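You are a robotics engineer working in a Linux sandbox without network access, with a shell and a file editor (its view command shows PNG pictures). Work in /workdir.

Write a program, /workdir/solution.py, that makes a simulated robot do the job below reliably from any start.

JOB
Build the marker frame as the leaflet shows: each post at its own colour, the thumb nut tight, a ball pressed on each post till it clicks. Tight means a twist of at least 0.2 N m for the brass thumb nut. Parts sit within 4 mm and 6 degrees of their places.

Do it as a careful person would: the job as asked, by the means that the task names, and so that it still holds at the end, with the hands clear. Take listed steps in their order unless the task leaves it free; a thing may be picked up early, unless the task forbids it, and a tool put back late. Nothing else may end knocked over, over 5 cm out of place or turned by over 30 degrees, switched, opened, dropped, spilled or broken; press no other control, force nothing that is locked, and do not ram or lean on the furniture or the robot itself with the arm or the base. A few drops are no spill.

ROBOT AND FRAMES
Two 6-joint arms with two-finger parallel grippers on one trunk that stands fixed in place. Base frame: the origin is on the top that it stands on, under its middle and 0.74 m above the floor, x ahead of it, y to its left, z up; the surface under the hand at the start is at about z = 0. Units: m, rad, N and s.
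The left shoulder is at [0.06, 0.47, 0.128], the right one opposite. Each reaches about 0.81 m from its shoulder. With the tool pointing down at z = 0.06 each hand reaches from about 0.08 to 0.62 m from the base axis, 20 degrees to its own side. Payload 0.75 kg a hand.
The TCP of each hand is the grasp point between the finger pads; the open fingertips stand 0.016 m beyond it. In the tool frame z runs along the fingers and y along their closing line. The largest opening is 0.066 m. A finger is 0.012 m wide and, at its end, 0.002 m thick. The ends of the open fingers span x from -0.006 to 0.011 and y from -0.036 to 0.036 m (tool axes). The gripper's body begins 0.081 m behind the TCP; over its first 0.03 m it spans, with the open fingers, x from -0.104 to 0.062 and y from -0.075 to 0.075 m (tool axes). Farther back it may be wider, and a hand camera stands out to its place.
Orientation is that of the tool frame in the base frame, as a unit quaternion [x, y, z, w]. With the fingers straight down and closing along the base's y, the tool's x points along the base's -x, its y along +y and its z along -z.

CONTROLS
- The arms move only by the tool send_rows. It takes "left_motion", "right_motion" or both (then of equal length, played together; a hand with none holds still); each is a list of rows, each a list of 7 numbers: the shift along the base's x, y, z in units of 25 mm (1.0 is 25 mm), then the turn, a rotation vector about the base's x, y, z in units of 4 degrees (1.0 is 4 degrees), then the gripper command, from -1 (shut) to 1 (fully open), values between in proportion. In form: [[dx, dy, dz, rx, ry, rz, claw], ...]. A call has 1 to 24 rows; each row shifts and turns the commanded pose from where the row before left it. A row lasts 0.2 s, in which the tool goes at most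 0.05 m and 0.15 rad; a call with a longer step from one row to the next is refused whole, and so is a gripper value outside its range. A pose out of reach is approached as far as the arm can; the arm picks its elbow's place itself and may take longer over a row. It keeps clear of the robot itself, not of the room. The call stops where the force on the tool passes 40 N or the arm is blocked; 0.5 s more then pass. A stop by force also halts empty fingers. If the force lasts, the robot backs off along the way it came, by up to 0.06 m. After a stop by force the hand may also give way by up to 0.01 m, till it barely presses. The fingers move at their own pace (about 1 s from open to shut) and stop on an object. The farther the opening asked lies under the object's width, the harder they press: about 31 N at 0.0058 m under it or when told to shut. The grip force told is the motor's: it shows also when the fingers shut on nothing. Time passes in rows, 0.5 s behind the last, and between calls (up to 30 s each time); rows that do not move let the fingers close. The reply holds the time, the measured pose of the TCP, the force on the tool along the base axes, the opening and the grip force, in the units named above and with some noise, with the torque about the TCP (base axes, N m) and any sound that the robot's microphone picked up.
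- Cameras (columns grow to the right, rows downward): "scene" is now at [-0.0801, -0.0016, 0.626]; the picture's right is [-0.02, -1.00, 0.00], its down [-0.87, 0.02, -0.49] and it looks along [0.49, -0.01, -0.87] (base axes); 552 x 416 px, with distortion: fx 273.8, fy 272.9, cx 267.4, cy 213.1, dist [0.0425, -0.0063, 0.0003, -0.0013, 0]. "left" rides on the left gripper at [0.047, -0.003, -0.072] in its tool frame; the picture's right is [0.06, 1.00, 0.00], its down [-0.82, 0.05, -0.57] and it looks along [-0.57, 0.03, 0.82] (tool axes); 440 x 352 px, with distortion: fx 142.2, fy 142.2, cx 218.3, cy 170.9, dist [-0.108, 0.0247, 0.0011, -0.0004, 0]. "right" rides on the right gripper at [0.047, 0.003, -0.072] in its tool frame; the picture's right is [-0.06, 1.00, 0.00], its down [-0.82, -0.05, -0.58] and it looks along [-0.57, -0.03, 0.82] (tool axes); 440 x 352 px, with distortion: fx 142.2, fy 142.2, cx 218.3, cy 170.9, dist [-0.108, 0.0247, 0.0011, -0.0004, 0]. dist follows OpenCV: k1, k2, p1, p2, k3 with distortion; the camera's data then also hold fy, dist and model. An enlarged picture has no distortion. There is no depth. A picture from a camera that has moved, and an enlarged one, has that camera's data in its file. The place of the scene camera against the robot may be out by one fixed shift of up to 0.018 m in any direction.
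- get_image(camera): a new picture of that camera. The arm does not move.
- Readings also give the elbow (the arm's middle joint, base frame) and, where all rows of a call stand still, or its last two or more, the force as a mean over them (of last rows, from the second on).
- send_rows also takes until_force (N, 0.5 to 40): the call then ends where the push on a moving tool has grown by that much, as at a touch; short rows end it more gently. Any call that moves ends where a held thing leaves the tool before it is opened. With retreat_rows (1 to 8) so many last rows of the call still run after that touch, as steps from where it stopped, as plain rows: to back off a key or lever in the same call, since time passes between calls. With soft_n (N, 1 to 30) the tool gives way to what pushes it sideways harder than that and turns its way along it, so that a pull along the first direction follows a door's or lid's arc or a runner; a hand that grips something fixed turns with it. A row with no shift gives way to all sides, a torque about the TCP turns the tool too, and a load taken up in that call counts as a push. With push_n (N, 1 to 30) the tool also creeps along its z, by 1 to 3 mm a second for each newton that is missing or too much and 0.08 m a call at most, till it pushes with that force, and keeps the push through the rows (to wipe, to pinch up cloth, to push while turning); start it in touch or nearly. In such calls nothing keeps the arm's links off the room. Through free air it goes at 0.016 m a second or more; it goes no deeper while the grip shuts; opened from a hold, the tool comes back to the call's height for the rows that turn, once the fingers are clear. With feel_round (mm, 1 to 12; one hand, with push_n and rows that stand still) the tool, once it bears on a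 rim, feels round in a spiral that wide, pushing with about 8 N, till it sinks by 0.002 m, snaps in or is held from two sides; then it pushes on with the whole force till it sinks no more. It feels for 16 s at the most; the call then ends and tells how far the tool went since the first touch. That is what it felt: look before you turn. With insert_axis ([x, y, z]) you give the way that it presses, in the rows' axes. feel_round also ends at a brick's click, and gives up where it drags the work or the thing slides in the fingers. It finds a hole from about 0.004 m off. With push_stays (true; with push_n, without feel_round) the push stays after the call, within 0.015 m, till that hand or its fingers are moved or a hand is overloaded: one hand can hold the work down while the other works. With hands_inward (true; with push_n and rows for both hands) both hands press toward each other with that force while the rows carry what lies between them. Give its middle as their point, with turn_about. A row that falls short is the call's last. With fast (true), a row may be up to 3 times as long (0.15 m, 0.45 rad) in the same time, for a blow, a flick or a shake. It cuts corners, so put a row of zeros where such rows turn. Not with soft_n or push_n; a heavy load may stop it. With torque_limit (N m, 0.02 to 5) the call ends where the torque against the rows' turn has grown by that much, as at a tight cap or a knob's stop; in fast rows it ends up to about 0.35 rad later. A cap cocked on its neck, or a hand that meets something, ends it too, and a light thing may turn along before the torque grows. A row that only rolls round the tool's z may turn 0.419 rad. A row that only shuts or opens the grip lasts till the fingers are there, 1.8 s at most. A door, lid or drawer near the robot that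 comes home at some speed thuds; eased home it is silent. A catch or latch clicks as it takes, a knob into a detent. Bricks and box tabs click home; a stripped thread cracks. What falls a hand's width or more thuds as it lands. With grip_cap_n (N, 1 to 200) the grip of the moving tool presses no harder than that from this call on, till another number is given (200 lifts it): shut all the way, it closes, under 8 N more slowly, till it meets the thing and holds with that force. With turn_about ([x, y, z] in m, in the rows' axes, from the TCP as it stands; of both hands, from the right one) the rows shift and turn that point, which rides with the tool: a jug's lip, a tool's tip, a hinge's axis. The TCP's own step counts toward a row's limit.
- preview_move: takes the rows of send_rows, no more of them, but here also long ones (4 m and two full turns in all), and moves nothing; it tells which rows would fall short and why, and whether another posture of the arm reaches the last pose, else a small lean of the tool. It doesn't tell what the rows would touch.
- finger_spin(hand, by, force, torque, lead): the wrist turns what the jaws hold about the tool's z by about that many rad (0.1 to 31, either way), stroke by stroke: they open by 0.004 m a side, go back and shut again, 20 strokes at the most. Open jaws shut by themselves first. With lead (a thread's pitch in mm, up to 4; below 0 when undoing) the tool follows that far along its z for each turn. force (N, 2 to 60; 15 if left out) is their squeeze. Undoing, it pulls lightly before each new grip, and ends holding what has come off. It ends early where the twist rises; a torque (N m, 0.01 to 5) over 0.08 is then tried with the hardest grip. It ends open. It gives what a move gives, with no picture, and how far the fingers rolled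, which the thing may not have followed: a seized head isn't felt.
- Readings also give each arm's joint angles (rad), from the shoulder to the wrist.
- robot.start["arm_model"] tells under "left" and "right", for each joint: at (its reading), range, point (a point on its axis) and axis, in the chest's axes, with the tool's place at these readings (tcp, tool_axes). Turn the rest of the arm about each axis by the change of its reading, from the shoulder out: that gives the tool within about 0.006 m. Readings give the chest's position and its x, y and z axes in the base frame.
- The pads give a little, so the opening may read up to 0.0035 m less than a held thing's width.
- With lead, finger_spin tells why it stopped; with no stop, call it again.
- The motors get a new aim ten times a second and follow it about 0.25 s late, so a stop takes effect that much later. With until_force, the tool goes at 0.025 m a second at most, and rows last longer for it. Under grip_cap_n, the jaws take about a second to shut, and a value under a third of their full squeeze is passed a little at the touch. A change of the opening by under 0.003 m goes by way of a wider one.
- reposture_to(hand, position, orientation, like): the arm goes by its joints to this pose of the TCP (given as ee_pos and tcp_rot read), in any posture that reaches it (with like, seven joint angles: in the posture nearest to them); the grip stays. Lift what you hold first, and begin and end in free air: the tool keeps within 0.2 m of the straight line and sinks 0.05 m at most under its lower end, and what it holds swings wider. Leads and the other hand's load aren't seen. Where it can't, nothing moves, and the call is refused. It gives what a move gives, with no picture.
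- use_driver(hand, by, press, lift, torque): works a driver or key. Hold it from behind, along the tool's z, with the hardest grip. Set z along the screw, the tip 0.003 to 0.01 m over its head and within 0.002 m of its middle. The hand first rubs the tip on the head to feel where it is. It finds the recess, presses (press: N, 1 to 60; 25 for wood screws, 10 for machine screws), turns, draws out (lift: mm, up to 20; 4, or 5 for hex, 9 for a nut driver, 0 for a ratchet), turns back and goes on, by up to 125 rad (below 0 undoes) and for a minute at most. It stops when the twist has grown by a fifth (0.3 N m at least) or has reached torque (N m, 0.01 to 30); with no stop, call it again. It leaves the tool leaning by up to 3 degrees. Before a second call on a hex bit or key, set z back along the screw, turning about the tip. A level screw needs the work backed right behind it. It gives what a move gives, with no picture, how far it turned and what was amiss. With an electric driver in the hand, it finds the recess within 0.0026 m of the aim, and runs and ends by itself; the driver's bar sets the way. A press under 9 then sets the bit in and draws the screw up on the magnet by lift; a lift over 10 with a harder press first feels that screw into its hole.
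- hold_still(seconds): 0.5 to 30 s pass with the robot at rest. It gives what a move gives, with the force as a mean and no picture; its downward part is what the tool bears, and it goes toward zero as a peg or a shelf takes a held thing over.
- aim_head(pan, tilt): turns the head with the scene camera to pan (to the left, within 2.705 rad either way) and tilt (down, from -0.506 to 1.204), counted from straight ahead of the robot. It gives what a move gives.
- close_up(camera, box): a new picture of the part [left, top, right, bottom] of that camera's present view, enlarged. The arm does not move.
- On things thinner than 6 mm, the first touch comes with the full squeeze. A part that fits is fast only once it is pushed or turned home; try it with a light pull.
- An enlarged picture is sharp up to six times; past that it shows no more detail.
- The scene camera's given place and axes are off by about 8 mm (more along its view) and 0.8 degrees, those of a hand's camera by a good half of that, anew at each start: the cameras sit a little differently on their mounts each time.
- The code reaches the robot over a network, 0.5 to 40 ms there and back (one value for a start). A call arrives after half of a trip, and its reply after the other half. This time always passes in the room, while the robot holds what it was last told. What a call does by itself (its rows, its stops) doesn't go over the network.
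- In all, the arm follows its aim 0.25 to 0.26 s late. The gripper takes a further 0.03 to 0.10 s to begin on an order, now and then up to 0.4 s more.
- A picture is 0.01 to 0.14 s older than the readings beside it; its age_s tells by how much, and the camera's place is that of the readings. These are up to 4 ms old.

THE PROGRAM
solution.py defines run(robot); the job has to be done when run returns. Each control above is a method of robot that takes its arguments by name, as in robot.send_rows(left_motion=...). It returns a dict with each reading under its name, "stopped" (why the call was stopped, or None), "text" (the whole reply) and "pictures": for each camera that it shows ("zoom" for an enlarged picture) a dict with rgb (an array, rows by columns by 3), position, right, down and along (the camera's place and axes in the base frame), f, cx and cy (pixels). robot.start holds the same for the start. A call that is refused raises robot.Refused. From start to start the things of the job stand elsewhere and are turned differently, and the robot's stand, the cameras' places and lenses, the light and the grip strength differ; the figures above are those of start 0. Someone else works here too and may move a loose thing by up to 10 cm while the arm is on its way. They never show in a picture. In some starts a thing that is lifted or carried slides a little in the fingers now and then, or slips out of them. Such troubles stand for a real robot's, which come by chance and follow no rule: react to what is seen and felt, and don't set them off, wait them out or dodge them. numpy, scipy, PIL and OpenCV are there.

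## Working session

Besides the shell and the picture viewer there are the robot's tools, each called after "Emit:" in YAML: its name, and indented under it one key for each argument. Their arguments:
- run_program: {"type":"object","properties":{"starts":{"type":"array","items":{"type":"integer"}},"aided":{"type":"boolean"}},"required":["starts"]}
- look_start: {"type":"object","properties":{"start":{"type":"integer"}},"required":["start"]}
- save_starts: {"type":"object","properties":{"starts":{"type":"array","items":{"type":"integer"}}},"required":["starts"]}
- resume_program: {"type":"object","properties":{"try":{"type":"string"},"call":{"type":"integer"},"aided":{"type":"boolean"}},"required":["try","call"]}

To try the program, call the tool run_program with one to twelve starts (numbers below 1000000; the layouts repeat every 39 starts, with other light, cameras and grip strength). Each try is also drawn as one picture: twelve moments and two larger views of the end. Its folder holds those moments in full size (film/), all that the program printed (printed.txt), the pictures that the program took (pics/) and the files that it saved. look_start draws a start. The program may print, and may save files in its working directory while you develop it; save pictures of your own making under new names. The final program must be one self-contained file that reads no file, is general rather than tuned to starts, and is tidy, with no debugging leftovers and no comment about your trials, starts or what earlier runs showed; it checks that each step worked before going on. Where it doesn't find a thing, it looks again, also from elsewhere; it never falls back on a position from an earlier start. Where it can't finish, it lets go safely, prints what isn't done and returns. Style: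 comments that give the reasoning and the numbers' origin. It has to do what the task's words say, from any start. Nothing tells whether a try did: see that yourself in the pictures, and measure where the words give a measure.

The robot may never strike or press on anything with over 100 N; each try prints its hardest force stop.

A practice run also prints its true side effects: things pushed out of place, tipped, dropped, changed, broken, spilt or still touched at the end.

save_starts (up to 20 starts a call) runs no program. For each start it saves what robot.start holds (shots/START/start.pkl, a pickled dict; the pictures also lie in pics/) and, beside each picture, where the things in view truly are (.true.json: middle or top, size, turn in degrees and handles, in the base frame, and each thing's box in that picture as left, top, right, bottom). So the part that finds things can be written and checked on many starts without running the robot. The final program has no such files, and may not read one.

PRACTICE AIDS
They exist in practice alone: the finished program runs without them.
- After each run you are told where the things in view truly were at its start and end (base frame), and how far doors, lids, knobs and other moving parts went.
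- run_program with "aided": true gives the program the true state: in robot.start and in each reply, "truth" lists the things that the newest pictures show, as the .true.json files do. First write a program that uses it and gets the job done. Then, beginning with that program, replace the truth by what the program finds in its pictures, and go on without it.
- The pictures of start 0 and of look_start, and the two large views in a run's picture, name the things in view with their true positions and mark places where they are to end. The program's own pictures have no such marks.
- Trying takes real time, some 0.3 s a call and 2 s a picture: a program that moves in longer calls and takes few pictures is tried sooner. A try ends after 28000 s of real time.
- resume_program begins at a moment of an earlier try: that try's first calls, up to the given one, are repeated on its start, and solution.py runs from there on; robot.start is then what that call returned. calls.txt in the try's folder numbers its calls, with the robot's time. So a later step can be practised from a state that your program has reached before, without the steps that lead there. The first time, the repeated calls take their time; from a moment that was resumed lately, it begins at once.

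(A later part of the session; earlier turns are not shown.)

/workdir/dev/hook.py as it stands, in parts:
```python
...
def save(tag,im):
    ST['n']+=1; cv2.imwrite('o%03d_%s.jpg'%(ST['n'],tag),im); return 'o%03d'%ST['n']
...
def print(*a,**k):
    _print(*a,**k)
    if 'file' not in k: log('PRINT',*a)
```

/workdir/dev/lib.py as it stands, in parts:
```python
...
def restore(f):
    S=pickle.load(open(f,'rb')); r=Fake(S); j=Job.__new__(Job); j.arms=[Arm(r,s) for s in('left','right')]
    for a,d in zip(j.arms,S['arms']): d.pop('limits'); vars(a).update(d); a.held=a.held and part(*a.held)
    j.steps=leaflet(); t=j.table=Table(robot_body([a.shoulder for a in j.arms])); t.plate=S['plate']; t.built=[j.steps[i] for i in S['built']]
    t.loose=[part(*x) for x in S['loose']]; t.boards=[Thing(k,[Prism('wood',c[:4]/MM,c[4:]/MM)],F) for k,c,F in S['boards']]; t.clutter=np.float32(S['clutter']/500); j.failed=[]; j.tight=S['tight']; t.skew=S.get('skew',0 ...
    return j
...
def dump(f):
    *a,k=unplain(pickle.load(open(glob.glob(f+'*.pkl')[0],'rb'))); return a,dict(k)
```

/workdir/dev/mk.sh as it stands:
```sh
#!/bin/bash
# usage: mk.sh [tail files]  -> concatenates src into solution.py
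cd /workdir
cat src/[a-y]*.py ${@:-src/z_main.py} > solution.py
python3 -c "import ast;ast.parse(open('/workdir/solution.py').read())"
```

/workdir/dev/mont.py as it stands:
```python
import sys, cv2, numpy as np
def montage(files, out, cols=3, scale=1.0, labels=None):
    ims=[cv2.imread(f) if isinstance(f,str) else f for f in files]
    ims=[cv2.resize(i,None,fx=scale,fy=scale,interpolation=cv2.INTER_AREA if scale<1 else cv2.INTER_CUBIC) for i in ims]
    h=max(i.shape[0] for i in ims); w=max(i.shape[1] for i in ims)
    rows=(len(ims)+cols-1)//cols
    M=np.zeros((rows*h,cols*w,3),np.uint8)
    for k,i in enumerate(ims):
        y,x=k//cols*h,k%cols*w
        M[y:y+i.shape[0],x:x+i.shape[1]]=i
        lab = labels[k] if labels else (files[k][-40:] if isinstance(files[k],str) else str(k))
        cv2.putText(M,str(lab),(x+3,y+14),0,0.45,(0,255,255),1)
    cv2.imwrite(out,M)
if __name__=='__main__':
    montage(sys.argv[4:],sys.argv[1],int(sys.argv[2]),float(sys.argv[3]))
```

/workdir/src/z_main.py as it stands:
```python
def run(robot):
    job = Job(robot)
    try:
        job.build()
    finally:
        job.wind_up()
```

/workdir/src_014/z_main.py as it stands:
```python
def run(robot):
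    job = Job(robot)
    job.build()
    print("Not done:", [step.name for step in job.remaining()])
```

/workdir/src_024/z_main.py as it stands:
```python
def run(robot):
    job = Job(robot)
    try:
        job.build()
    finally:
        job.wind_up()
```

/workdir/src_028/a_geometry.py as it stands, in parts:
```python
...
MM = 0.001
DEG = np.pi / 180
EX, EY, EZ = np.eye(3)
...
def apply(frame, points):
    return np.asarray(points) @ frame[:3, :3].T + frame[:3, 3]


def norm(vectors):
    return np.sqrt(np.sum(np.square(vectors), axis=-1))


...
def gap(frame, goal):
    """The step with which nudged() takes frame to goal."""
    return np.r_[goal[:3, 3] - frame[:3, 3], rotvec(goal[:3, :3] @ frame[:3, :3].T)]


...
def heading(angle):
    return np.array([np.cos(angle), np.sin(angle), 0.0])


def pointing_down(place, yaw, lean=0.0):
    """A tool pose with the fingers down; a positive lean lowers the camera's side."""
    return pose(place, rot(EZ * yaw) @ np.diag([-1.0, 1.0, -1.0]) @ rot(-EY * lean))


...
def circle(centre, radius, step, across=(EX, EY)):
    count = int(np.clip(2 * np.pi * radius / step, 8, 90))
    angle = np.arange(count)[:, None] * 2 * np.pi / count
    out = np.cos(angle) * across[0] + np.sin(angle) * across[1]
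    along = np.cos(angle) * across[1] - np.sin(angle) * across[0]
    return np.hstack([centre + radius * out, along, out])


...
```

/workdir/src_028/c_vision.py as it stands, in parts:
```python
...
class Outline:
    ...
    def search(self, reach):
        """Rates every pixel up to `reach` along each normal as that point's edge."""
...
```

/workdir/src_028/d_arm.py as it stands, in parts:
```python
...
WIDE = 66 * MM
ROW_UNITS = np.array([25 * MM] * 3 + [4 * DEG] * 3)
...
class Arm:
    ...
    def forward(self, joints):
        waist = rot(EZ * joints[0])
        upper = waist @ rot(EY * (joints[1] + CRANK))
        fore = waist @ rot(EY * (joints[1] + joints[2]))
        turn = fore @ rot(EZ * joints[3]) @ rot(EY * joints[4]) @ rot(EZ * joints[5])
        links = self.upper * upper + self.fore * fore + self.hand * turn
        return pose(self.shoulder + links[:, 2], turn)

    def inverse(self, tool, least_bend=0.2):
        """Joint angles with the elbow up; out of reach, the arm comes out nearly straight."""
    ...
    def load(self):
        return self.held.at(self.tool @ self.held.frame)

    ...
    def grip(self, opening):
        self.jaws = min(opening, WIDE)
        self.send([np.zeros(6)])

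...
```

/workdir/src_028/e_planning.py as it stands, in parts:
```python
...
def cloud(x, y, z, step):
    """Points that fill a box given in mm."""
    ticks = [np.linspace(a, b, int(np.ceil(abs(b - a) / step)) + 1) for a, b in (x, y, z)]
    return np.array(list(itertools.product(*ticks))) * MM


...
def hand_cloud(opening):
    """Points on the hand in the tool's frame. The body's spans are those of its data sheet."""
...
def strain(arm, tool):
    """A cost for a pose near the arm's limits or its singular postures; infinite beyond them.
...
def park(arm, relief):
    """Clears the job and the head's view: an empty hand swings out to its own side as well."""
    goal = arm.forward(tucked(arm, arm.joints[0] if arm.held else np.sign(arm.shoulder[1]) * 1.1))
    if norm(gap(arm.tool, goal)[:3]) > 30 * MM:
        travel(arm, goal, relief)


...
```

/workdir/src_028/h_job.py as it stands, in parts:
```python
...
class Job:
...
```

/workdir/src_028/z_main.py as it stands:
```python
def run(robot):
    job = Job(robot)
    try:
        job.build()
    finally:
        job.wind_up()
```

Emit:
run_program:
  starts: [0,1,2,6]

```text
start 0: the program ran to its end; ended at 22 s after 585 calls; force stops 0; side effects: none; picture: runs/029_start0/film.png
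truly, at the start (base frame, m): marker plate middle [0.311, 0.036, 0.055], turned -5.0 degrees; bubble level middle [0.412, 0.227, 0.009], turned 167.0 degrees; cross bar middle [0.394, -0.27, 0.015], turned 84.0 degrees; medium blue post middle [0.188, 0.253, 0.04], turned -74.0 degrees; short yellow post middle [0.175, 0.296, 0.03], turned -74.0 degrees; long red post middle [0.287, 0.234, 0.05], turned -74.0 degrees; medium blue post middle [0.274, 0.277, 0.04], turned -74.0 degrees; short yellow post middle [0.2, 0.209, 0.03], turned -74.0 degrees; long red post middle [0.262, 0.321, 0.05], turned -74.0 degrees; brass thumb nut middle [0.242, -0.372, 0.007], turned -90.0 degrees; marker ball middle [0.102, -0.083, 0.015], turned 171.0 degrees; marker ball middle [0.133, -0.221, 0.015], turned -135.0 degrees; marker ball middle [0.223, -0.296, 0.025], turned -156.0 degrees; marker ball middle [0.198, -0.071, 0.015], turned -87.0 degrees; marker ball middle [0.272, -0.226, 0.025], turned -113.0 degrees; marker ball middle [0.28, -0.309, 0.025], turned 69.0 degrees
truly, at the end (base frame, m): marker plate middle [0.311, 0.036, 0.055], turned -5.0 degrees; bubble level middle [0.412, 0.227, 0.009], turned 167.0 degrees; cross bar middle [0.394, -0.27, 0.015], turned 84.0 degrees; medium blue post middle [0.188, 0.253, 0.04], turned -74.0 degrees; short yellow post middle [0.175, 0.296, 0.03], turned -74.0 degrees; long red post middle [0.287, 0.234, 0.05], turned -74.0 degrees; medium blue post middle [0.274, 0.277, 0.04], turned -74.0 degrees; short yellow post middle [0.2, 0.209, 0.03], turned -74.0 degrees; long red post middle [0.262, 0.321, 0.05], turned -74.0 degrees; brass thumb nut middle [0.242, -0.372, 0.007], turned -90.0 degrees; marker ball middle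 [0.102, -0.083, 0.015], turned 171.0 degrees; marker ball middle [0.133, -0.221, 0.015], turned -135.0 degrees; marker ball middle [0.223, -0.296, 0.025], turned -156.0 degrees; marker ball middle [0.198, -0.071, 0.015], turned -87.0 degrees; marker ball middle [0.272, -0.226, 0.025], turned -113.0 degrees; marker ball middle [0.28, -0.309, 0.025], turned 69.0 degrees
left 0.08281656455579078 0.018753875540415854 -0.9243532556513292 -0.11738230592875491 left hand would fall short: row 14, 15, 16, 17, 18, 19, 20, 21, 22 (row 14: the arm would meet the robot's body; short by 0.005 m and 0.0 rad; no clear posture reaches the last pose from here) 0.4044334888458252
right 1.168745309313111 0.03394510991770973 1.7076124271145212 -0.568700681725832 right hand would fall short: row 14, 15, 16, 17, 18, 19, 20, 21, 22 (row 14: the arm would meet the robot's body; short by 0.004 m and 0.0 rad; no clear posture reaches the last pose from here) 0.8556759357452393
left -1.3525561848113754 0.05319911948127888 -0.41234364653203226 0.7777069235231645 left hand would fall short: row 11, 12, 13, 14, 15, 16, 17, 18, 19, 20, 21, 22 (row 11: the arm would meet the robot's body; short by 0.006 m and 0.0 rad; no clear posture reaches the last pose from here) 1.3673086166381836
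right 0.2845764547342462 0.0383940757756637 0.1294335270542577 -0.3612847092836885 right hand would fall short: row 17, 18, 19, 20, 21, 22 (row 17: the arm would meet the robot's body; short by 0.007 m and 0.0 rad; no clear posture reaches the last pose from here) 1.7504684925079346
left 0.4103476759893874 0.16335341973920886 0.3614987399462679 0.8183429487270124 left hand would fall short: row 17, 18, 19, 20, 21, 22 (row 17: the arm would meet the robot's body; short by 0.014 m and 0.0 rad; no clear posture reaches the last pose from here; it does with the tool turned by [-0.227, 0.052, -0.14] rad about the base axes) 2.065908670425415
578 220.02695488929749

start 1: the program ran to its end; ended at 33 s after 575 calls; force stops 0; side effects: none; picture: runs/029_start1/film.png
truly, at the start (base frame, m): marker plate middle [0.22, 0.034, 0.055], turned 90.0 degrees; bubble level middle [0.207, 0.385, 0.009], turned 102.0 degrees; cross bar middle [0.39, -0.195, 0.025], turned 81.0 degrees; medium blue post middle [0.25, 0.266, 0.04], turned -87.0 degrees; short yellow post middle [0.248, 0.311, 0.03], turned -87.0 degrees; long red post middle [0.343, 0.226, 0.05], turned -87.0 degrees; medium blue post middle [0.34, 0.271, 0.04], turned -87.0 degrees; short yellow post middle [0.253, 0.221, 0.03], turned -87.0 degrees; long red post middle [0.337, 0.316, 0.05], turned -87.0 degrees; brass thumb nut middle [0.019, -0.151, 0.007], turned -147.0 degrees; marker ball middle [0.105, -0.063, 0.015], turned -144.0 degrees; marker ball middle [0.067, -0.136, 0.015], turned 107.0 degrees; marker ball middle [0.244, -0.251, 0.025], turned -104.0 degrees; marker ball middle [0.316, -0.143, 0.025], turned 8.0 degrees; marker ball middle [0.305, -0.215, 0.025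], turned -104.0 degrees; marker ball middle [0.293, -0.263, 0.025], turned -104.0 degrees
truly, at the end (base frame, m): marker plate middle [0.22, 0.034, 0.055], turned 90.0 degrees; bubble level middle [0.207, 0.385, 0.009], turned 102.0 degrees; cross bar middle [0.39, -0.195, 0.025], turned 81.0 degrees; medium blue post middle [0.25, 0.266, 0.04], turned -87.0 degrees; short yellow post middle [0.248, 0.311, 0.03], turned -87.0 degrees; long red post middle [0.343, 0.226, 0.05], turned -87.0 degrees; medium blue post middle [0.34, 0.271, 0.04], turned -87.0 degrees; short yellow post middle [0.253, 0.221, 0.03], turned -87.0 degrees; long red post middle [0.337, 0.316, 0.05], turned -87.0 degrees; brass thumb nut middle [0.019, -0.151, 0.007], turned -147.0 degrees; marker ball middle [0.105, -0.063, 0.015], turned -144.0 degrees; marker ball middle [0.067, -0.136, 0.015], turned 107.0 degrees; marker ball middle [0.244, -0.251, 0.025], turned -104.0 degrees; marker ball middle [0.316, -0.143, 0.025], turned 8.0 degrees; marker ball middle [0.305, -0.215, 0.025], turned -104.0 degrees; marker ball middle [0.293, -0.263, 0.025], turned -104.0 degrees
left 0.3783136375168854 0.01856833388740413 -2.143271204334276 -0.21449880068675883 left hand would fall short: row 13, 14, 15, 16, 17, 18, 19, 20, 21, 22 (row 13: the arm would meet the robot's body; short by 0.012 m and 0.0 rad; no clear posture reaches the last pose from here) 0.46483683586120605
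right 1.79891136002255 0.13527079943861897 -1.1526803590966317 -0.7564390229802093 right hand would fall short: row 21, 22 (row 21: the arm would meet the robot's body; short by 0.004 m and 0.0 rad; no clear posture reaches the last pose from here) 0.7901670932769775
left -1.212917411408985 0.016022652562562925 -1.7582621027320682 0.5629790544980234 left hand would fall short: row 14, 15, 16, 17, 18, 19, 20, 21, 22 (row 14: the arm would meet the robot's body; short by 0.005 m and 0.0 rad; no clear posture reaches the last pose from here) 1.298654556274414
right 1.0526188275839028 0.07176767823910098 -1.5837052245448826 0.14362364447877998 right hand would fall short: row 15, 16, 17, 18, 19, 20, 21, 22 (row 15: the arm would meet the robot's body; short by 0.007 m and 0.0 rad; no clear posture reaches the last pose from here) 1.7084696292877197
left -1.2100990883141143 0.04440702958417686 -0.23052032625343832 0.15976184150686878 left hand would fall short: row 16, 17, 18, 19, 20, 21, 22 (row 16: the arm would meet the robot's body; short by 0.01 m and 0.0 rad; no clear posture reaches the last pose from here) 2.1523916721343994
568 224.97659158706665

start 2: the program ran to its end; ended at 25 s after 580 calls; force stops 0; side effects: none; picture: runs/029_start2/film.png
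truly, at the start (base frame, m): marker plate middle [0.286, 0.047, 0.055], turned -95.0 degrees; bubble level middle [0.363, 0.238, 0.009], turned -103.0 degrees; cross bar middle [0.419, -0.196, 0.015], turned -72.0 degrees; medium blue post middle [0.19, 0.303, 0.04], turned -80.0 degrees; short yellow post middle [0.182, 0.347, 0.03], turned -80.0 degrees; long red post middle [0.286, 0.275, 0.05], turned -80.0 degrees; medium blue post middle [0.278, 0.319, 0.04], turned -80.0 degrees; short yellow post middle [0.198, 0.259, 0.03], turned -80.0 degrees; long red post middle [0.27, 0.363, 0.05], turned -80.0 degrees; brass thumb nut middle [0.195, -0.327, 0.013], turned 175.0 degrees; marker ball middle [0.105, 0.026, 0.015], turned 20.0 degrees; marker ball middle [0.065, -0.156, 0.015], turned 115.0 degrees; marker ball middle [0.099, -0.27, 0.015], turned -152.0 degrees; marker ball middle [0.27, -0.132, 0.025], turned -93.0 degrees; marker ball middle [0.267, -0.182, 0.025], turned -93.0 degrees; marker ball middle [0.264, -0.232, 0.025], turned -93.0 degrees
truly, at the end (base frame, m): marker plate middle [0.286, 0.047, 0.055], turned -95.0 degrees; bubble level middle [0.363, 0.238, 0.009], turned -103.0 degrees; cross bar middle [0.419, -0.196, 0.015], turned -72.0 degrees; medium blue post middle [0.19, 0.303, 0.04], turned -80.0 degrees; short yellow post middle [0.182, 0.347, 0.03], turned -80.0 degrees; long red post middle [0.286, 0.275, 0.05], turned -80.0 degrees; medium blue post middle [0.278, 0.319, 0.04], turned -80.0 degrees; short yellow post middle [0.198, 0.259, 0.03], turned -80.0 degrees; long red post middle [0.27, 0.363, 0.05], turned -80.0 degrees; brass thumb nut middle [0.195, -0.327, 0.013], turned 175.0 degrees; marker ball middle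 [0.105, 0.026, 0.015], turned 20.0 degrees; marker ball middle [0.065, -0.156, 0.015], turned 115.0 degrees; marker ball middle [0.099, -0.27, 0.015], turned -152.0 degrees; marker ball middle [0.27, -0.132, 0.025], turned -93.0 degrees; marker ball middle [0.267, -0.182, 0.025], turned -93.0 degrees; marker ball middle [0.264, -0.232, 0.025], turned -93.0 degrees
left -1.1448471652362382 0.147389228264209 -1.8933963422854 -0.6196433783131816 left hand would fall short: row 20, 21, 22 (row 20: the arm would meet the robot's body; short by 0.015 m and 0.0 rad; no clear posture reaches the last pose from here) 0.35223913192749023
right 1.6012643906010378 0.02150935784592317 1.300395007671551 -0.23467828954659317 right hand would fall short: row 14, 15, 16, 17, 18, 19, 20, 21, 22 (row 14: the arm would meet the robot's body; short by 0.011 m and 0.0 rad; no clear posture reaches the last pose from here) 0.8764073848724365
left 0.023879752343038962 0.04689362696530045 2.0705100363207714 0.36764687140799696 left hand would fall short: row 15, 16, 17, 18, 19, 20, 21, 22 (row 15: the arm would meet the robot's body; short by 0.01 m and 0.0 rad; no clear posture reaches the last pose from here) 1.2519054412841797
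right 0.20967137879078068 0.066435040588683 -0.45426471409461566 -0.22015938185575862 right hand would fall short: row 17, 18, 19, 20, 21, 22 (row 17: the arm would meet the robot's body; short by 0.012 m and 0.0 rad; no clear posture reaches the last pose from here) 1.5642650127410889
left -0.23117602674387938 0.08136402041297794 1.8636357435408866 0.4190661033001053 left hand would fall short: row 15, 16, 17, 18, 19, 20, 21, 22 (row 15: the arm would meet the robot's body; short by 0.004 m and 0.0 rad; no clear posture reaches the last pose from here) 1.965111255645752
573 221.5994267463684

start 6: the program ran to its end; ended at 34 s after 579 calls; force stops 0; side effects: none; picture: runs/029_start6/film.png
truly, at the start (base frame, m): marker plate middle [0.217, 0.029, 0.055], turned 173.0 degrees; bubble level middle [0.3, 0.185, 0.027], turned -126.0 degrees; cross bar middle [0.41, -0.253, 0.015], turned -105.0 degrees; medium blue post middle [0.232, 0.298, 0.04], turned -99.0 degrees; short yellow post middle [0.239, 0.343, 0.03], turned -99.0 degrees; long red post middle [0.313, 0.24, 0.05], turned -99.0 degrees; medium blue post middle [0.321, 0.284, 0.04], turned -99.0 degrees; short yellow post middle [0.225, 0.254, 0.03], turned -99.0 degrees; long red post middle [0.328, 0.329, 0.05], turned -99.0 degrees; brass thumb nut middle [0.242, -0.395, 0.007], turned 137.0 degrees; marker ball middle [0.144, -0.091, 0.015], turned 125.0 degrees; marker ball middle [0.07, -0.102, 0.015], turned 137.0 degrees; marker ball middle [0.105, -0.235, 0.015], turned 48.0 degrees; marker ball middle [0.306, -0.133, 0.025], turned 24.0 degrees; marker ball middle [0.28, -0.182, 0.025], turned -88.0 degrees; marker ball middle [0.282, -0.231, 0.025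], turned -88.0 degrees
truly, at the end (base frame, m): marker plate middle [0.217, 0.029, 0.055], turned 173.0 degrees; bubble level middle [0.3, 0.185, 0.027], turned -126.0 degrees; cross bar middle [0.41, -0.253, 0.015], turned -105.0 degrees; medium blue post middle [0.232, 0.298, 0.04], turned -99.0 degrees; short yellow post middle [0.239, 0.343, 0.03], turned -99.0 degrees; long red post middle [0.313, 0.24, 0.05], turned -99.0 degrees; medium blue post middle [0.321, 0.284, 0.04], turned -99.0 degrees; short yellow post middle [0.225, 0.254, 0.03], turned -99.0 degrees; long red post middle [0.328, 0.329, 0.05], turned -99.0 degrees; brass thumb nut middle [0.242, -0.395, 0.007], turned 137.0 degrees; marker ball middle [0.144, -0.091, 0.015], turned 125.0 degrees; marker ball middle [0.07, -0.102, 0.015], turned 137.0 degrees; marker ball middle [0.105, -0.235, 0.015], turned 48.0 degrees; marker ball middle [0.306, -0.133, 0.025], turned 24.0 degrees; marker ball middle [0.28, -0.182, 0.025], turned -88.0 degrees; marker ball middle [0.282, -0.231, 0.025], turned -88.0 degrees
left 0.24433623368569846 0.14776196269098107 1.727455130486462 0.7963755052328967 left hand would fall short: row 20, 21, 22 (row 20: the arm would meet the robot's body; short by 0.006 m and 0.0 rad; no clear posture reaches the last pose from here; it does with the tool turned by [-0.436, 0.087, 0.279] rad about the base axes) 0.258378267288208
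right 1.0170557777846132 0.19788662825215794 -1.6629028363353011 0.6687865943598748 every row is in reach 0.42024922370910645
left -1.3028762842756731 0.18227255675346982 2.598282722727419 0.484297022282043 every row is in reach 0.6207313537597656
left -0.7481816695115002 0.03549294675064857 -2.4092121513206646 0.5390658619917634 left hand would fall short: row 16, 17, 18, 19, 20, 21, 22 (row 16: the arm would meet the robot's body; short by 0.011 m and 0.0 rad; no clear posture reaches the last pose from here) 1.0606365203857422
right 0.8246937170006723 0.11123877743002188 -1.1674732205048715 -0.3895615629089613 right hand would fall short: row 19, 20, 21, 22 (row 19: the arm would meet the robot's body; short by 0.008 m and 0.0 rad; no clear posture reaches the last pose from here) 1.3880183696746826
571 222.42612767219543
```

```bash
cd /workdir/dev && cat > k1.py <<'E'
from lib import *
import re
D=[]
for f in glob.glob('../runs/029_start*/probe.pkl'): D+=pickle.load(open(f,'rb'))
print(len(D), collections.Counter(re.sub(r'[-\d.]+','',(re.findall(r'\(row \d+: ([^;]*)',d[-1]) or [d[-1]])[0]) for d in D))
j=restore('/workdir/runs/028_start81/s0099.pkl')
R=[]
for side,waist,z,yaw,lean,jaw,path,r in D:
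    m=re.search(r"row (\d+): the arm would meet the robot's body; short by ([\d.]+) m",r)
    a=j.arms[side=='right']
    if m:
        k=int(m.group(1))-1; reach=norm((path[k][:3,3]-a.shoulder)[:2]); R.append((side=='right',waist,z,yaw,lean,jaw,k,reach,float(m.group(2))))
R=np.array(R); np.save('probe.npy',R)
import matplotlib; matplotlib.use('Agg'); import matplotlib.pyplot as plt
f,ax=plt.subplots(2,3,figsize=(18,10)); b=R[:,7]+R[:,8]
w=R[:,1]*np.where(R[:,0],-1,1)
ax[0,0].scatter(b,R[:,2],c=R[:,5],s=6); ax[0,0].set_title('z vs boundary, jaw')
lo=R[:,2]<.04
ax[0,1].scatter(w[lo],b[lo],c=R[lo,5],s=8); ax[0,1].set_title('waist')
ax[0,2].scatter(R[lo,3],b[lo],c=R[lo,4],s=8,cmap='coolwarm'); ax[0,2].set_title('yaw, lean')
rad=np.sin(R[:,4])*np.cos(R[:,3])
ax[1,0].scatter(rad[lo],b[lo],c=R[lo,3],s=8); ax[1,0].set_title('radial lean')
ax[1,1].scatter(rad[~lo],b[~lo],c=R[~lo,2],s=8); ax[1,1].set_title('radial lean high')
ax[1,2].hist(R[:,8],40)
plt.tight_layout(); plt.savefig('/tmp/k1.png',dpi=70)
E
python3 k1.py
```

```text
2290 Counter({"the arm would meet the robot's body": 1894, 'every row is in reach': 364, 'joint  at its end ( is at the shoulder)': 21, "the arm can't take that pose from this posture": 11})Traceback (most recent call last):
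  File "/workdir/dev/k1.py", line 14, in <module>
    import matplotlib; matplotlib.use('Agg'); import matplotlib.pyplot as plt
    ^^^^^^^^^^^^^^^^^
ModuleNotFoundError: No module named 'matplotlib'
```

```bash
cd /workdir/dev && cat > plot.py <<'E'
import cv2,numpy as np
def sc(x,y,c,title):
    im=np.full((380,480,3),255,np.uint8); n=lambda v:(v-v.min())/(np.ptp(v)+1e-12)
    col=cv2.applyColorMap(np.uint8(n(c)*255)[:,None],cv2.COLORMAP_JET)[:,0]
    for a,b,k in zip(n(x),n(y),col): cv2.circle(im,(int(50+a*415),int(350-b*320)),2,tuple(map(int,k)),-1)
    for t in np.linspace(0,1,5):
        cv2.putText(im,'%.3g'%(x.min()+t*np.ptp(x)),(int(35+t*400),370),0,.38,(0,0,0)); cv2.putText(im,'%.3g'%(y.min()+t*np.ptp(y)),(0,int(354-t*320)),0,.38,(0,0,0))
    cv2.putText(im,title+' c %.3g..%.3g'%(c.min(),c.max()),(60,15),0,.45,(0,0,0)); return im
def grid(ims,out,cols=3):
    ims=ims+[np.full_like(ims[0],255)]*(-len(ims)%cols); cv2.imwrite(out,np.vstack([np.hstack(ims[i:i+cols]) for i in range(0,len(ims),cols)]))
E
cat > k2.py <<'E'
from plot import *
R=np.load('probe.npy'); b=R[:,7]+R[:,8]; w=R[:,1]*np.where(R[:,0],-1,1); lo=R[:,2]<.035; rad=np.sin(R[:,4])*np.cos(R[:,3]); mid=(R[:,2]>.035)&(R[:,2]<.07)
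grid([sc(b,R[:,2],R[:,5],'z vs boundary; jaw'),sc(w[lo],b[lo],R[lo,5],'waist; jaw'),sc(R[lo,3],b[lo],R[lo,4],'yaw; lean'),sc(rad[lo],b[lo],abs(R[lo,3]),'radial lean; |yaw|'),sc(rad[mid],b[mid],abs(R[mid,3]),'radial lean mid; |yaw|'),sc(rad[R[:,2]>.07],b[R[:,2]>.07],R[R[:,2]>.07,2],'radial high; z')],'/tmp/k1.png')
E
python3 k2.py
```

```text
(no output)
```

View /tmp/k1.png

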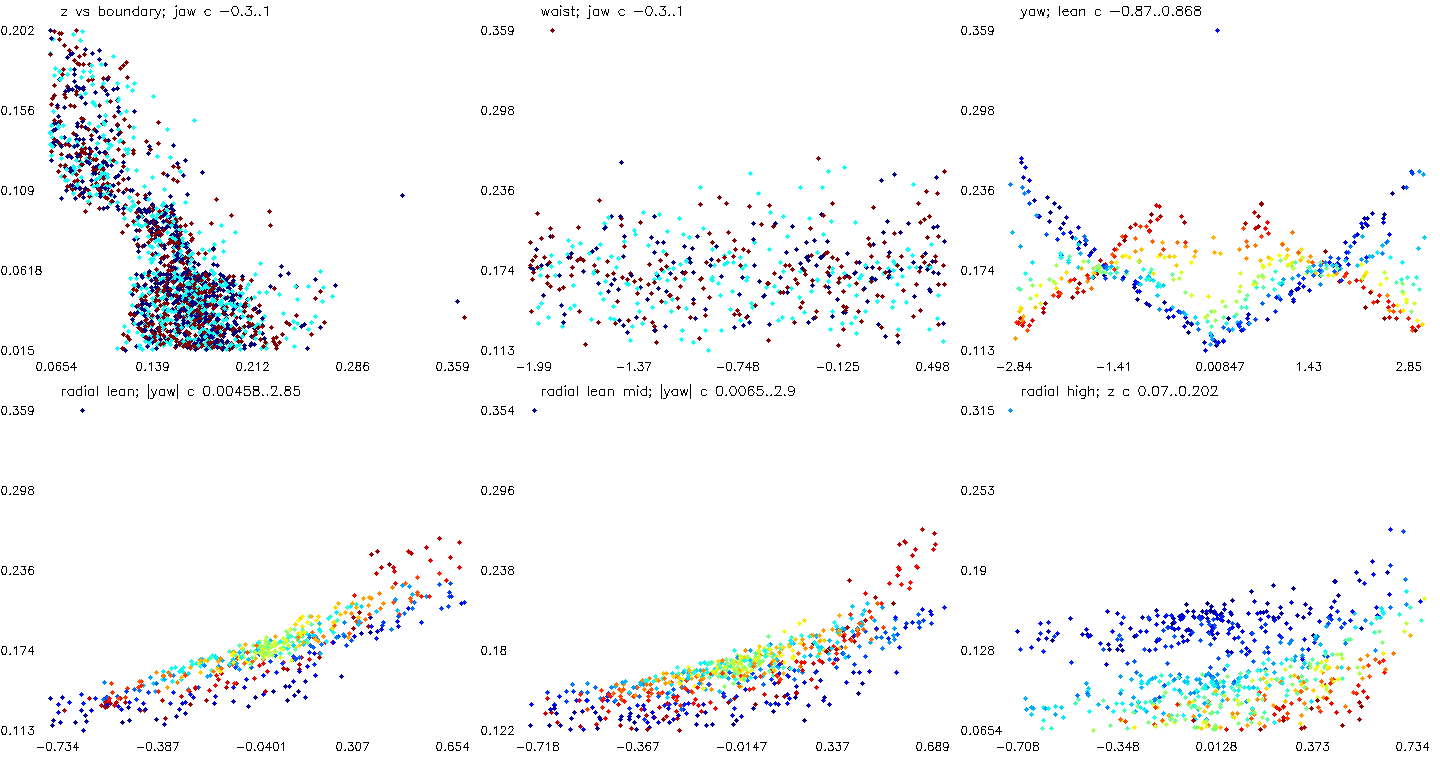

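```bash
cd /workdir/dev && cat > k3.py <<'E'
from lib import *
from plot import *
R=np.load('probe.npy'); R=R[R[:,6]>2]; b=R[:,7]+R[:,8]
def bound(P,pts):
    out=[]
    for side,w,z,yaw,lean,*_ in R:
        p=apply(pointing_down(z*EZ,yaw,lean),pts); best=0
        for r,h in P:
            q=p[(p[:,2]<h)&(abs(p[:,1])<r)]
            if len(q): best=max(best,(np.sqrt(r*r-q[:,1]**2)-q[:,0]).max())
        out.append(best)
    return np.array(out)
pts=hand_cloud(WIDE)
res=[]
for h in (.02,.04,.06,.07,.08,.085,.09,.1):
    for r in (.1,.11,.12,.13):
        e=b-bound([(r,h),(.07,.17)],pts); m=R[:,2]<.11
        res.append((np.median(abs(e[m])),h,r,np.percentile(e[m],[5,25,50,75,95,99])*1000))
for x in sorted(res,key=lambda x:x[0])[:8]: print(x)
_,h,r,_=min(res,key=lambda x:x[0]); e=b-bound([(r,h),(.07,.17)],pts); rad=np.sin(R[:,4])*np.cos(R[:,3]); lo=R[:,2]<.06
grid([sc(e,R[:,2],abs(R[:,3]),'z vs err; |yaw|'),sc(R[lo,3],e[lo],R[lo,4],'yaw; lean'),sc(rad[lo],e[lo],abs(R[lo,3]),'rad'),sc(R[lo,1]*np.where(R[lo,0],-1,1),e[lo],R[lo,5],'waist; jaw'),sc(R[lo,3],e[lo],R[lo,2],'yaw; z'),sc(R[lo,8],e[lo],R[lo,2],'short; z')],'/tmp/k1.png')
E
python3 k3.py
```

```text
(np.float64(0.005486906304136077), 0.07, 0.12, array([-29.17,  -9.96,  -3.14,   1.25,  13.08,  38.49]))
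(np.float64(0.006372968880216878), 0.08, 0.12, array([-33.53, -12.96,  -5.86,  -1.62,   2.84,  19.73]))
(np.float64(0.006490783379562437), 0.06, 0.12, array([-28.75,  -7.63,  -0.69,   5.45,  21.99,  42.92]))
(np.float64(0.007120079041814012), 0.09, 0.11, array([-39.21, -10.13,   0.47,   6.13,  10.36,  12.82]))
(np.float64(0.007284557093063901), 0.085, 0.11, array([-35.03,  -7.47,   1.64,   7.14,  11.41,  13.59]))
(np.float64(0.00767751715254722), 0.08, 0.11, array([-31.59,  -4.87,   3.25,   8.38,  12.96,  20.52]))
(np.float64(0.007773119580145135), 0.1, 0.11, array([-44.87, -16.71,  -2.51,   4.45,   9.81,  12.55]))
(np.float64(0.007817543956126993), 0.085, 0.12, array([-39.87, -15.86,  -7.79,  -2.79,   1.38,   3.38]))
```

View /tmp/k1.png

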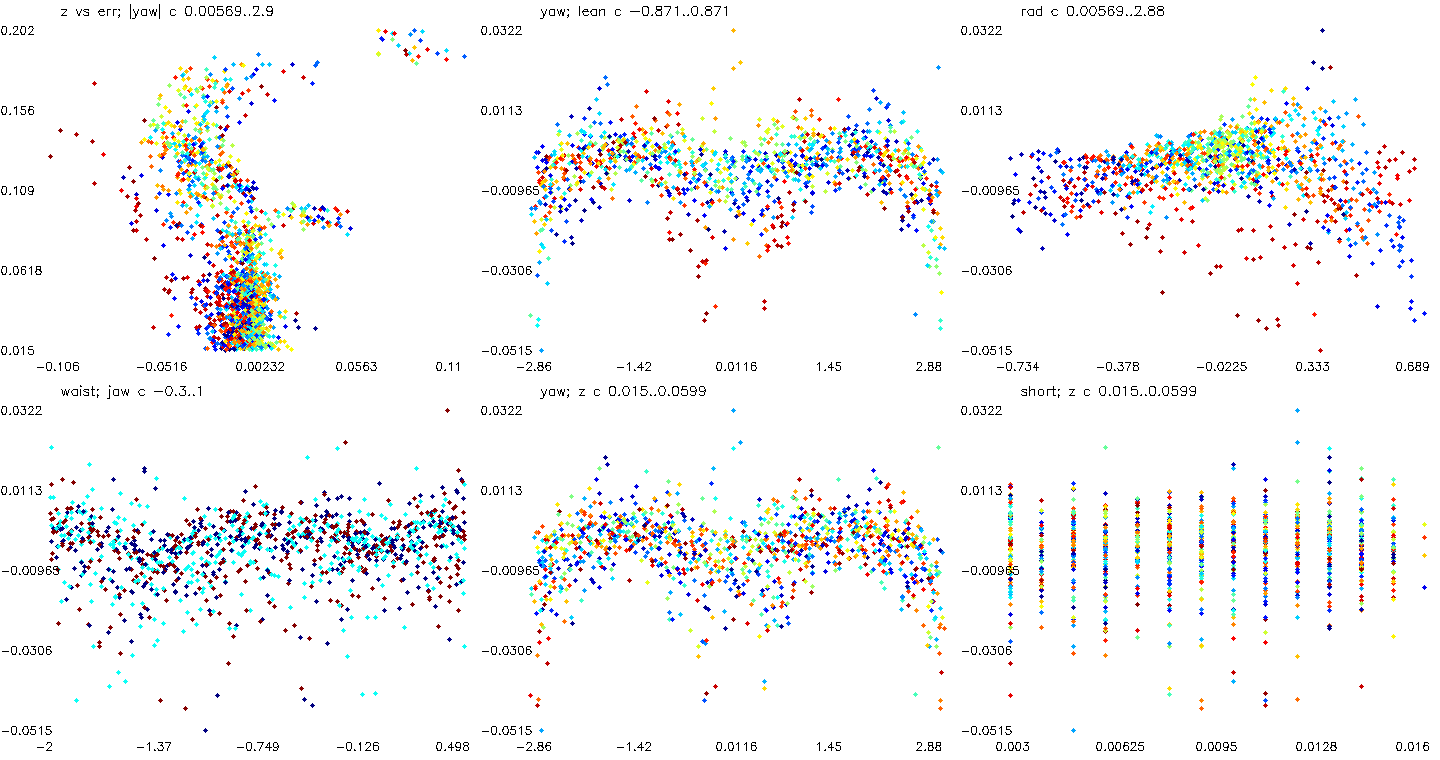

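```bash
cd /workdir && cat > dev/tail_probe.py <<'E'
import pickle,time
def run(robot):
    job=Job(robot); job.park()
    rng=np.random.default_rng(int(robot.start['left_ee_pos'][0]*1e4)+int(robot.start['right_ee_pos'][0]*1e4)*7)
    out=[]; t0=time.time()
    for n in range(1200):
        arm=job.arms[n%2]; sg=np.sign(arm.shoulder[1])
        if n%400<2: arm.grip([38,24,66][n//400]*MM)
        waist=sg*rng.uniform(-2.0,0.5); z=rng.choice([rng.uniform(0.015,0.03),rng.uniform(0.015,0.11)]); yaw=rng.uniform(-2.9,2.9)*rng.choice([1,.4]); lean=rng.uniform(-50,50)*DEG
        if np.sin(lean)*np.cos(yaw)>.2: lean=-lean
        tools=[pointing_down(arm.shoulder*[1,1,0]+r*heading(waist)+z*EZ,waist+yaw,lean) for r in np.arange(0.23,0.095,-0.007)]
        j0=arm.inverse(tools[0])
        if strain(arm,tools[0])==np.inf: continue
        pre=[arm.forward(j) for j in np.linspace(arm.aim,j0,4)[:-1]]
        path=pre+tools
        jaw=2*arm.jaws/WIDE-1
        rows=[[*map(float,gap(a,b)/ROW_UNITS),float(jaw)] for a,b in zip(path,path[1:])]
        try: r=robot.preview_move(**{arm.side+'_motion':rows})['text']
        except robot.Refused as e: r='REFUSED '+str(e)
        out.append((arm.side,waist,z,yaw,lean,jaw,np.array(path[1:]),r))
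        if time.time()-t0>700: break
    pickle.dump(out,open('probe.pkl','wb')); print(len(out),time.time()-t0)
E
dev/mk.sh dev/tail_probe.py
```

```text
(no output)
```

Emit:
run_program:
  starts: [0,1]

```text
start 0: the program ran to its end; ended at 34 s after 1176 calls; force stops 0; side effects: none; picture: runs/030_start0/film.png
truly, at the start (base frame, m): marker plate middle [0.311, 0.036, 0.055], turned -5.0 degrees; bubble level middle [0.412, 0.227, 0.009], turned 167.0 degrees; cross bar middle [0.394, -0.27, 0.015], turned 84.0 degrees; medium blue post middle [0.188, 0.253, 0.04], turned -74.0 degrees; short yellow post middle [0.175, 0.296, 0.03], turned -74.0 degrees; long red post middle [0.287, 0.234, 0.05], turned -74.0 degrees; medium blue post middle [0.274, 0.277, 0.04], turned -74.0 degrees; short yellow post middle [0.2, 0.209, 0.03], turned -74.0 degrees; long red post middle [0.262, 0.321, 0.05], turned -74.0 degrees; brass thumb nut middle [0.242, -0.372, 0.007], turned -90.0 degrees; marker ball middle [0.102, -0.083, 0.015], turned 171.0 degrees; marker ball middle [0.133, -0.221, 0.015], turned -135.0 degrees; marker ball middle [0.223, -0.296, 0.025], turned -156.0 degrees; marker ball middle [0.198, -0.071, 0.015], turned -87.0 degrees; marker ball middle [0.272, -0.226, 0.025], turned -113.0 degrees; marker ball middle [0.28, -0.309, 0.025], turned 69.0 degrees
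truly, at the end (base frame, m): marker plate middle [0.311, 0.036, 0.055], turned -5.0 degrees; bubble level middle [0.412, 0.227, 0.009], turned 167.0 degrees; cross bar middle [0.394, -0.27, 0.015], turned 84.0 degrees; medium blue post middle [0.188, 0.253, 0.04], turned -74.0 degrees; short yellow post middle [0.175, 0.296, 0.03], turned -74.0 degrees; long red post middle [0.287, 0.234, 0.05], turned -74.0 degrees; medium blue post middle [0.274, 0.277, 0.04], turned -74.0 degrees; short yellow post middle [0.2, 0.209, 0.03], turned -74.0 degrees; long red post middle [0.262, 0.321, 0.05], turned -74.0 degrees; brass thumb nut middle [0.242, -0.372, 0.007], turned -90.0 degrees; marker ball middle [0.102, -0.083, 0.015], turned 171.0 degrees; marker ball middle [0.133, -0.221, 0.015], turned -135.0 degrees; marker ball middle [0.223, -0.296, 0.025], turned -156.0 degrees; marker ball middle [0.198, -0.071, 0.015], turned -87.0 degrees; marker ball middle [0.272, -0.226, 0.025], turned -113.0 degrees; marker ball middle [0.28, -0.309, 0.025], turned 69.0 degrees
1163 384.69966173171997

start 1: the program ran to its end; ended at 57 s after 1174 calls; force stops 0; side effects: none; picture: runs/030_start1/film.png
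truly, at the start (base frame, m): marker plate middle [0.22, 0.034, 0.055], turned 90.0 degrees; bubble level middle [0.207, 0.385, 0.009], turned 102.0 degrees; cross bar middle [0.39, -0.195, 0.025], turned 81.0 degrees; medium blue post middle [0.25, 0.266, 0.04], turned -87.0 degrees; short yellow post middle [0.248, 0.311, 0.03], turned -87.0 degrees; long red post middle [0.343, 0.226, 0.05], turned -87.0 degrees; medium blue post middle [0.34, 0.271, 0.04], turned -87.0 degrees; short yellow post middle [0.253, 0.221, 0.03], turned -87.0 degrees; long red post middle [0.337, 0.316, 0.05], turned -87.0 degrees; brass thumb nut middle [0.019, -0.151, 0.007], turned -147.0 degrees; marker ball middle [0.105, -0.063, 0.015], turned -144.0 degrees; marker ball middle [0.067, -0.136, 0.015], turned 107.0 degrees; marker ball middle [0.244, -0.251, 0.025], turned -104.0 degrees; marker ball middle [0.316, -0.143, 0.025], turned 8.0 degrees; marker ball middle [0.305, -0.215, 0.025], turned -104.0 degrees; marker ball middle [0.293, -0.263, 0.025], turned -104.0 degrees
truly, at the end (base frame, m): marker plate middle [0.22, 0.034, 0.055], turned 90.0 degrees; bubble level middle [0.207, 0.385, 0.009], turned 102.0 degrees; cross bar middle [0.39, -0.195, 0.025], turned 81.0 degrees; medium blue post middle [0.25, 0.266, 0.04], turned -87.0 degrees; short yellow post middle [0.248, 0.311, 0.03], turned -87.0 degrees; long red post middle [0.343, 0.226, 0.05], turned -87.0 degrees; medium blue post middle [0.34, 0.271, 0.04], turned -87.0 degrees; short yellow post middle [0.253, 0.221, 0.03], turned -87.0 degrees; long red post middle [0.337, 0.316, 0.05], turned -87.0 degrees; brass thumb nut middle [0.019, -0.151, 0.007], turned -147.0 degrees; marker ball middle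 [0.105, -0.063, 0.015], turned -144.0 degrees; marker ball middle [0.067, -0.136, 0.015], turned 107.0 degrees; marker ball middle [0.244, -0.251, 0.025], turned -104.0 degrees; marker ball middle [0.316, -0.143, 0.025], turned 8.0 degrees; marker ball middle [0.305, -0.215, 0.025], turned -104.0 degrees; marker ball middle [0.293, -0.263, 0.025], turned -104.0 degrees
1161 399.96717166900635
```

```bash
cd /workdir/dev && cp probe.npy probe1.npy && sed -i 's/029_start/030_start/; /^import matplotlib/,$d' k1.py && python3 k1.py && cat > k3.py <<'E'
from lib import *
from plot import *
R=np.load('probe.npy'); R=R[R[:,6]>2]; b=R[:,7]+R[:,8]
def bound(P,wide=False):
    out=[]
    for side,w,z,yaw,lean,jaw,*_ in R:
        p=apply(pointing_down(z*EZ,yaw,lean),hand_cloud(WIDE if wide else (jaw+1)/2*WIDE)); best=0
        for r,h in P:
            q=p[(p[:,2]<h)&(abs(p[:,1])<r)]
            if len(q): best=max(best,(np.sqrt(r*r-q[:,1]**2)-q[:,0]).max())
        out.append(best)
    return np.array(out)
e=b-bound([(.118,.085),(.06,.2)]); rad=np.sin(R[:,4])*np.cos(R[:,3]); lo=R[:,2]<.06; l3=(R[:,2]<.035)&(R[:,5]>0)&(R[:,5]<.5)
print(np.percentile(e[lo],[1,5,25,50,75,95,99])*1000)
grid([sc(e,R[:,2],abs(R[:,3]),'z vs err; |yaw|'),sc(R[lo,3],e[lo],R[lo,5],'yaw; jaw'),sc(rad[lo],e[lo],abs(R[lo,3]),'rad'),sc(R[lo,1]*np.where(R[lo,0],-1,1),e[lo],R[lo,5],'waist; jaw'),sc(R[lo,3],e[lo],R[lo,2],'yaw; z'),sc(R[l3,3],b[l3],R[l3,4],'yaw vs boundary at 38; lean')],'/tmp/k1.png')
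E
python3 k3.py
```

```text
2324 Counter({"the arm would meet the robot's body": 2225, 'every row is in reach': 99})
[-30.96 -18.33  -8.78  -4.05   0.07   3.93   8.12]
```

View /tmp/k1.png

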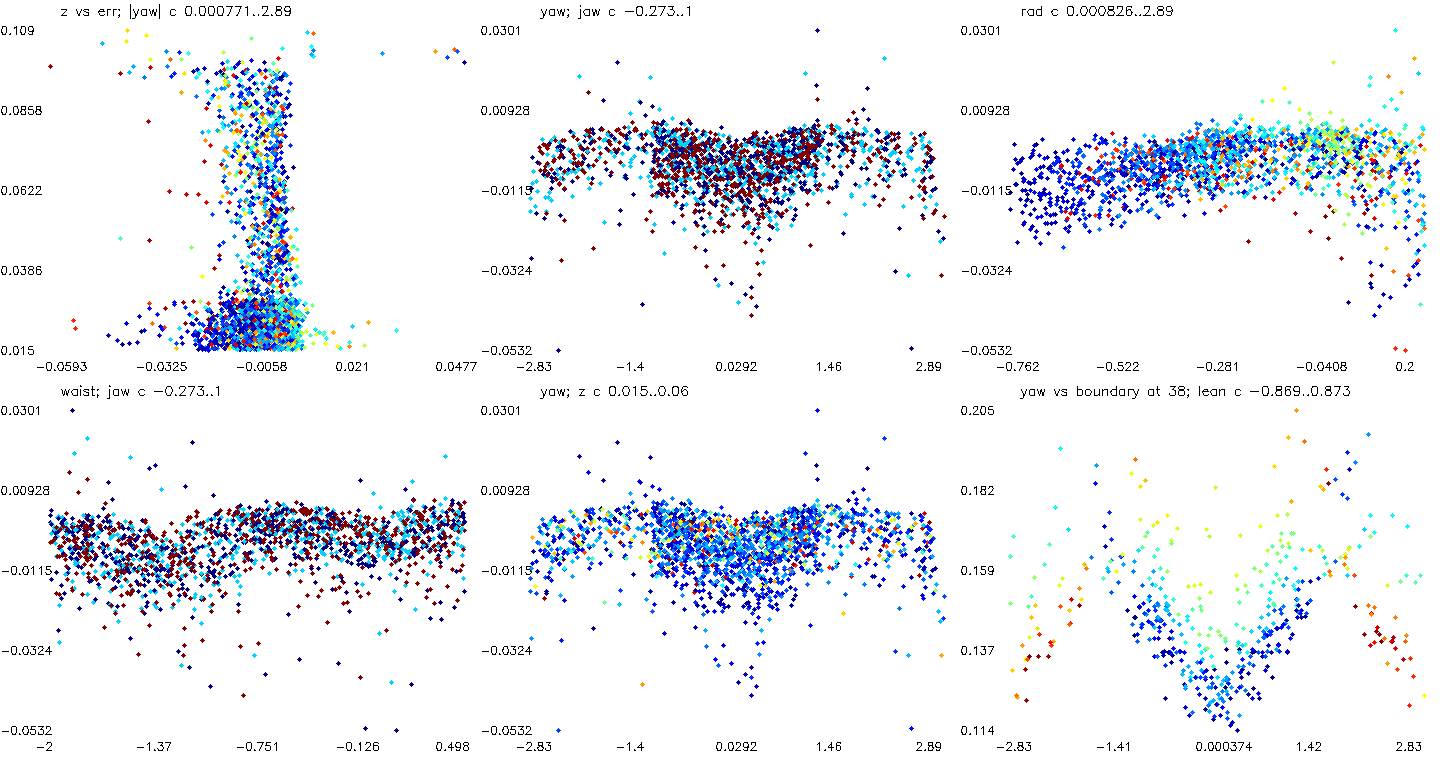

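```bash
cd /workdir/dev && cat > k4.py <<'E'
from lib import *
from plot import *
R=np.load('probe.npy'); R1=np.load('probe1.npy'); R1[:,5]=1; R=np.vstack([R,R1]); R=R[(R[:,6]>3)&(R[:,2]<.1)]; b=R[:,7]+R[:,8]
T=np.array([pointing_down(bb*heading(r[1])+r[2]*EZ,r[1]+r[3],r[4]) for bb,r in zip(b,R)]); half=(R[:,5]+1)/4*WIDE/MM
def pts(P):
    out=[]
    for z in np.arange(16,-81,-4.):
        f,k,t=(np.interp(z,(-81,-50,-16,16),P[i:i+4]) for i in (3,7,11))
        for s in(1,-1):
            for x in (f,k,(f+k)/2):
                for y in (0,t): out.append(np.c_[x+0*half,s*(half+y),z+0*half])
    c=np.vstack([cloud((32,P[15]),(-15,15),(P[16],-81),15),cloud((-P[17],P[17]),(-P[18],P[18]),(P[19],-111),20),cloud((P[20],62),(-P[21],P[21]),(P[22],-111),30)])/MM
    return np.concatenate([np.stack(out,1),np.broadcast_to(c,(len(R),*c.shape))],1)
def depth(P):
    p=np.einsum('nij,nkj->nki',T[:,:3,:3],pts(P))+T[:,None,:3,3]/MM; x,y=abs(p[...,0]),abs(p[...,1])
    return np.minimum(np.minimum(P[0]-np.maximum(x,y),P[1]-(x+y)*.7071),P[2]-p[...,2]).max(1)
P0=np.array([110,120,85, 26,26,14.5,8.3, -26,-26,-13.4,-1.7, 22,22,16.5,2, 62,-68,35,75,-81,-104,30,-81.])
for free in (list(range(3)),list(range(23))):
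    def f(x):
        P=P0.copy(); P[free]=x; return np.r_[depth(P),(x-P0[free])*.1]
    r=least_squares(f,P0[free],loss='cauchy',f_scale=2,diff_step=.004,max_nfev=25); e=r.fun[:len(R)]; print(r.x,np.percentile(e,[1,5,25,50,75,95,99]))
rad=np.sin(R[:,4])*np.cos(R[:,3]); e=np.clip(e,-15,15)
grid([sc(e,R[:,2],abs(R[:,3]),'z vs err; |yaw|'),sc(R[:,3],e,R[:,5],'yaw; jaw'),sc(rad,e,abs(R[:,3]),'rad'),sc(R[:,1]*np.where(R[:,0],-1,1),e,R[:,5],'waist; jaw'),sc(R[:,3],e,R[:,4],'yaw; lean'),sc(R[:,8],e,R[:,4],'short')],'/tmp/k1.png')
E
time python3 k4.py
```

```text
[110.25 115.04  81.71] [-7.23 -5.33 -2.02  0.4   3.95 10.6  16.02]
[ 105.7   110.88   81.84    4.62   32.04   15.68    8.99  -16.89  -29.8   -15.67   -3.87   31.82   29.82   19.27    6.23   57.42  -71.86   17.18   79.12  -72.03 -117.11   21.32  -89.11] [-6.81 -4.3  -1.67  0.26  2.79  9.06 12.38]
real	2m34.892s
user	2m26.136s
sys	0m10.723s
```

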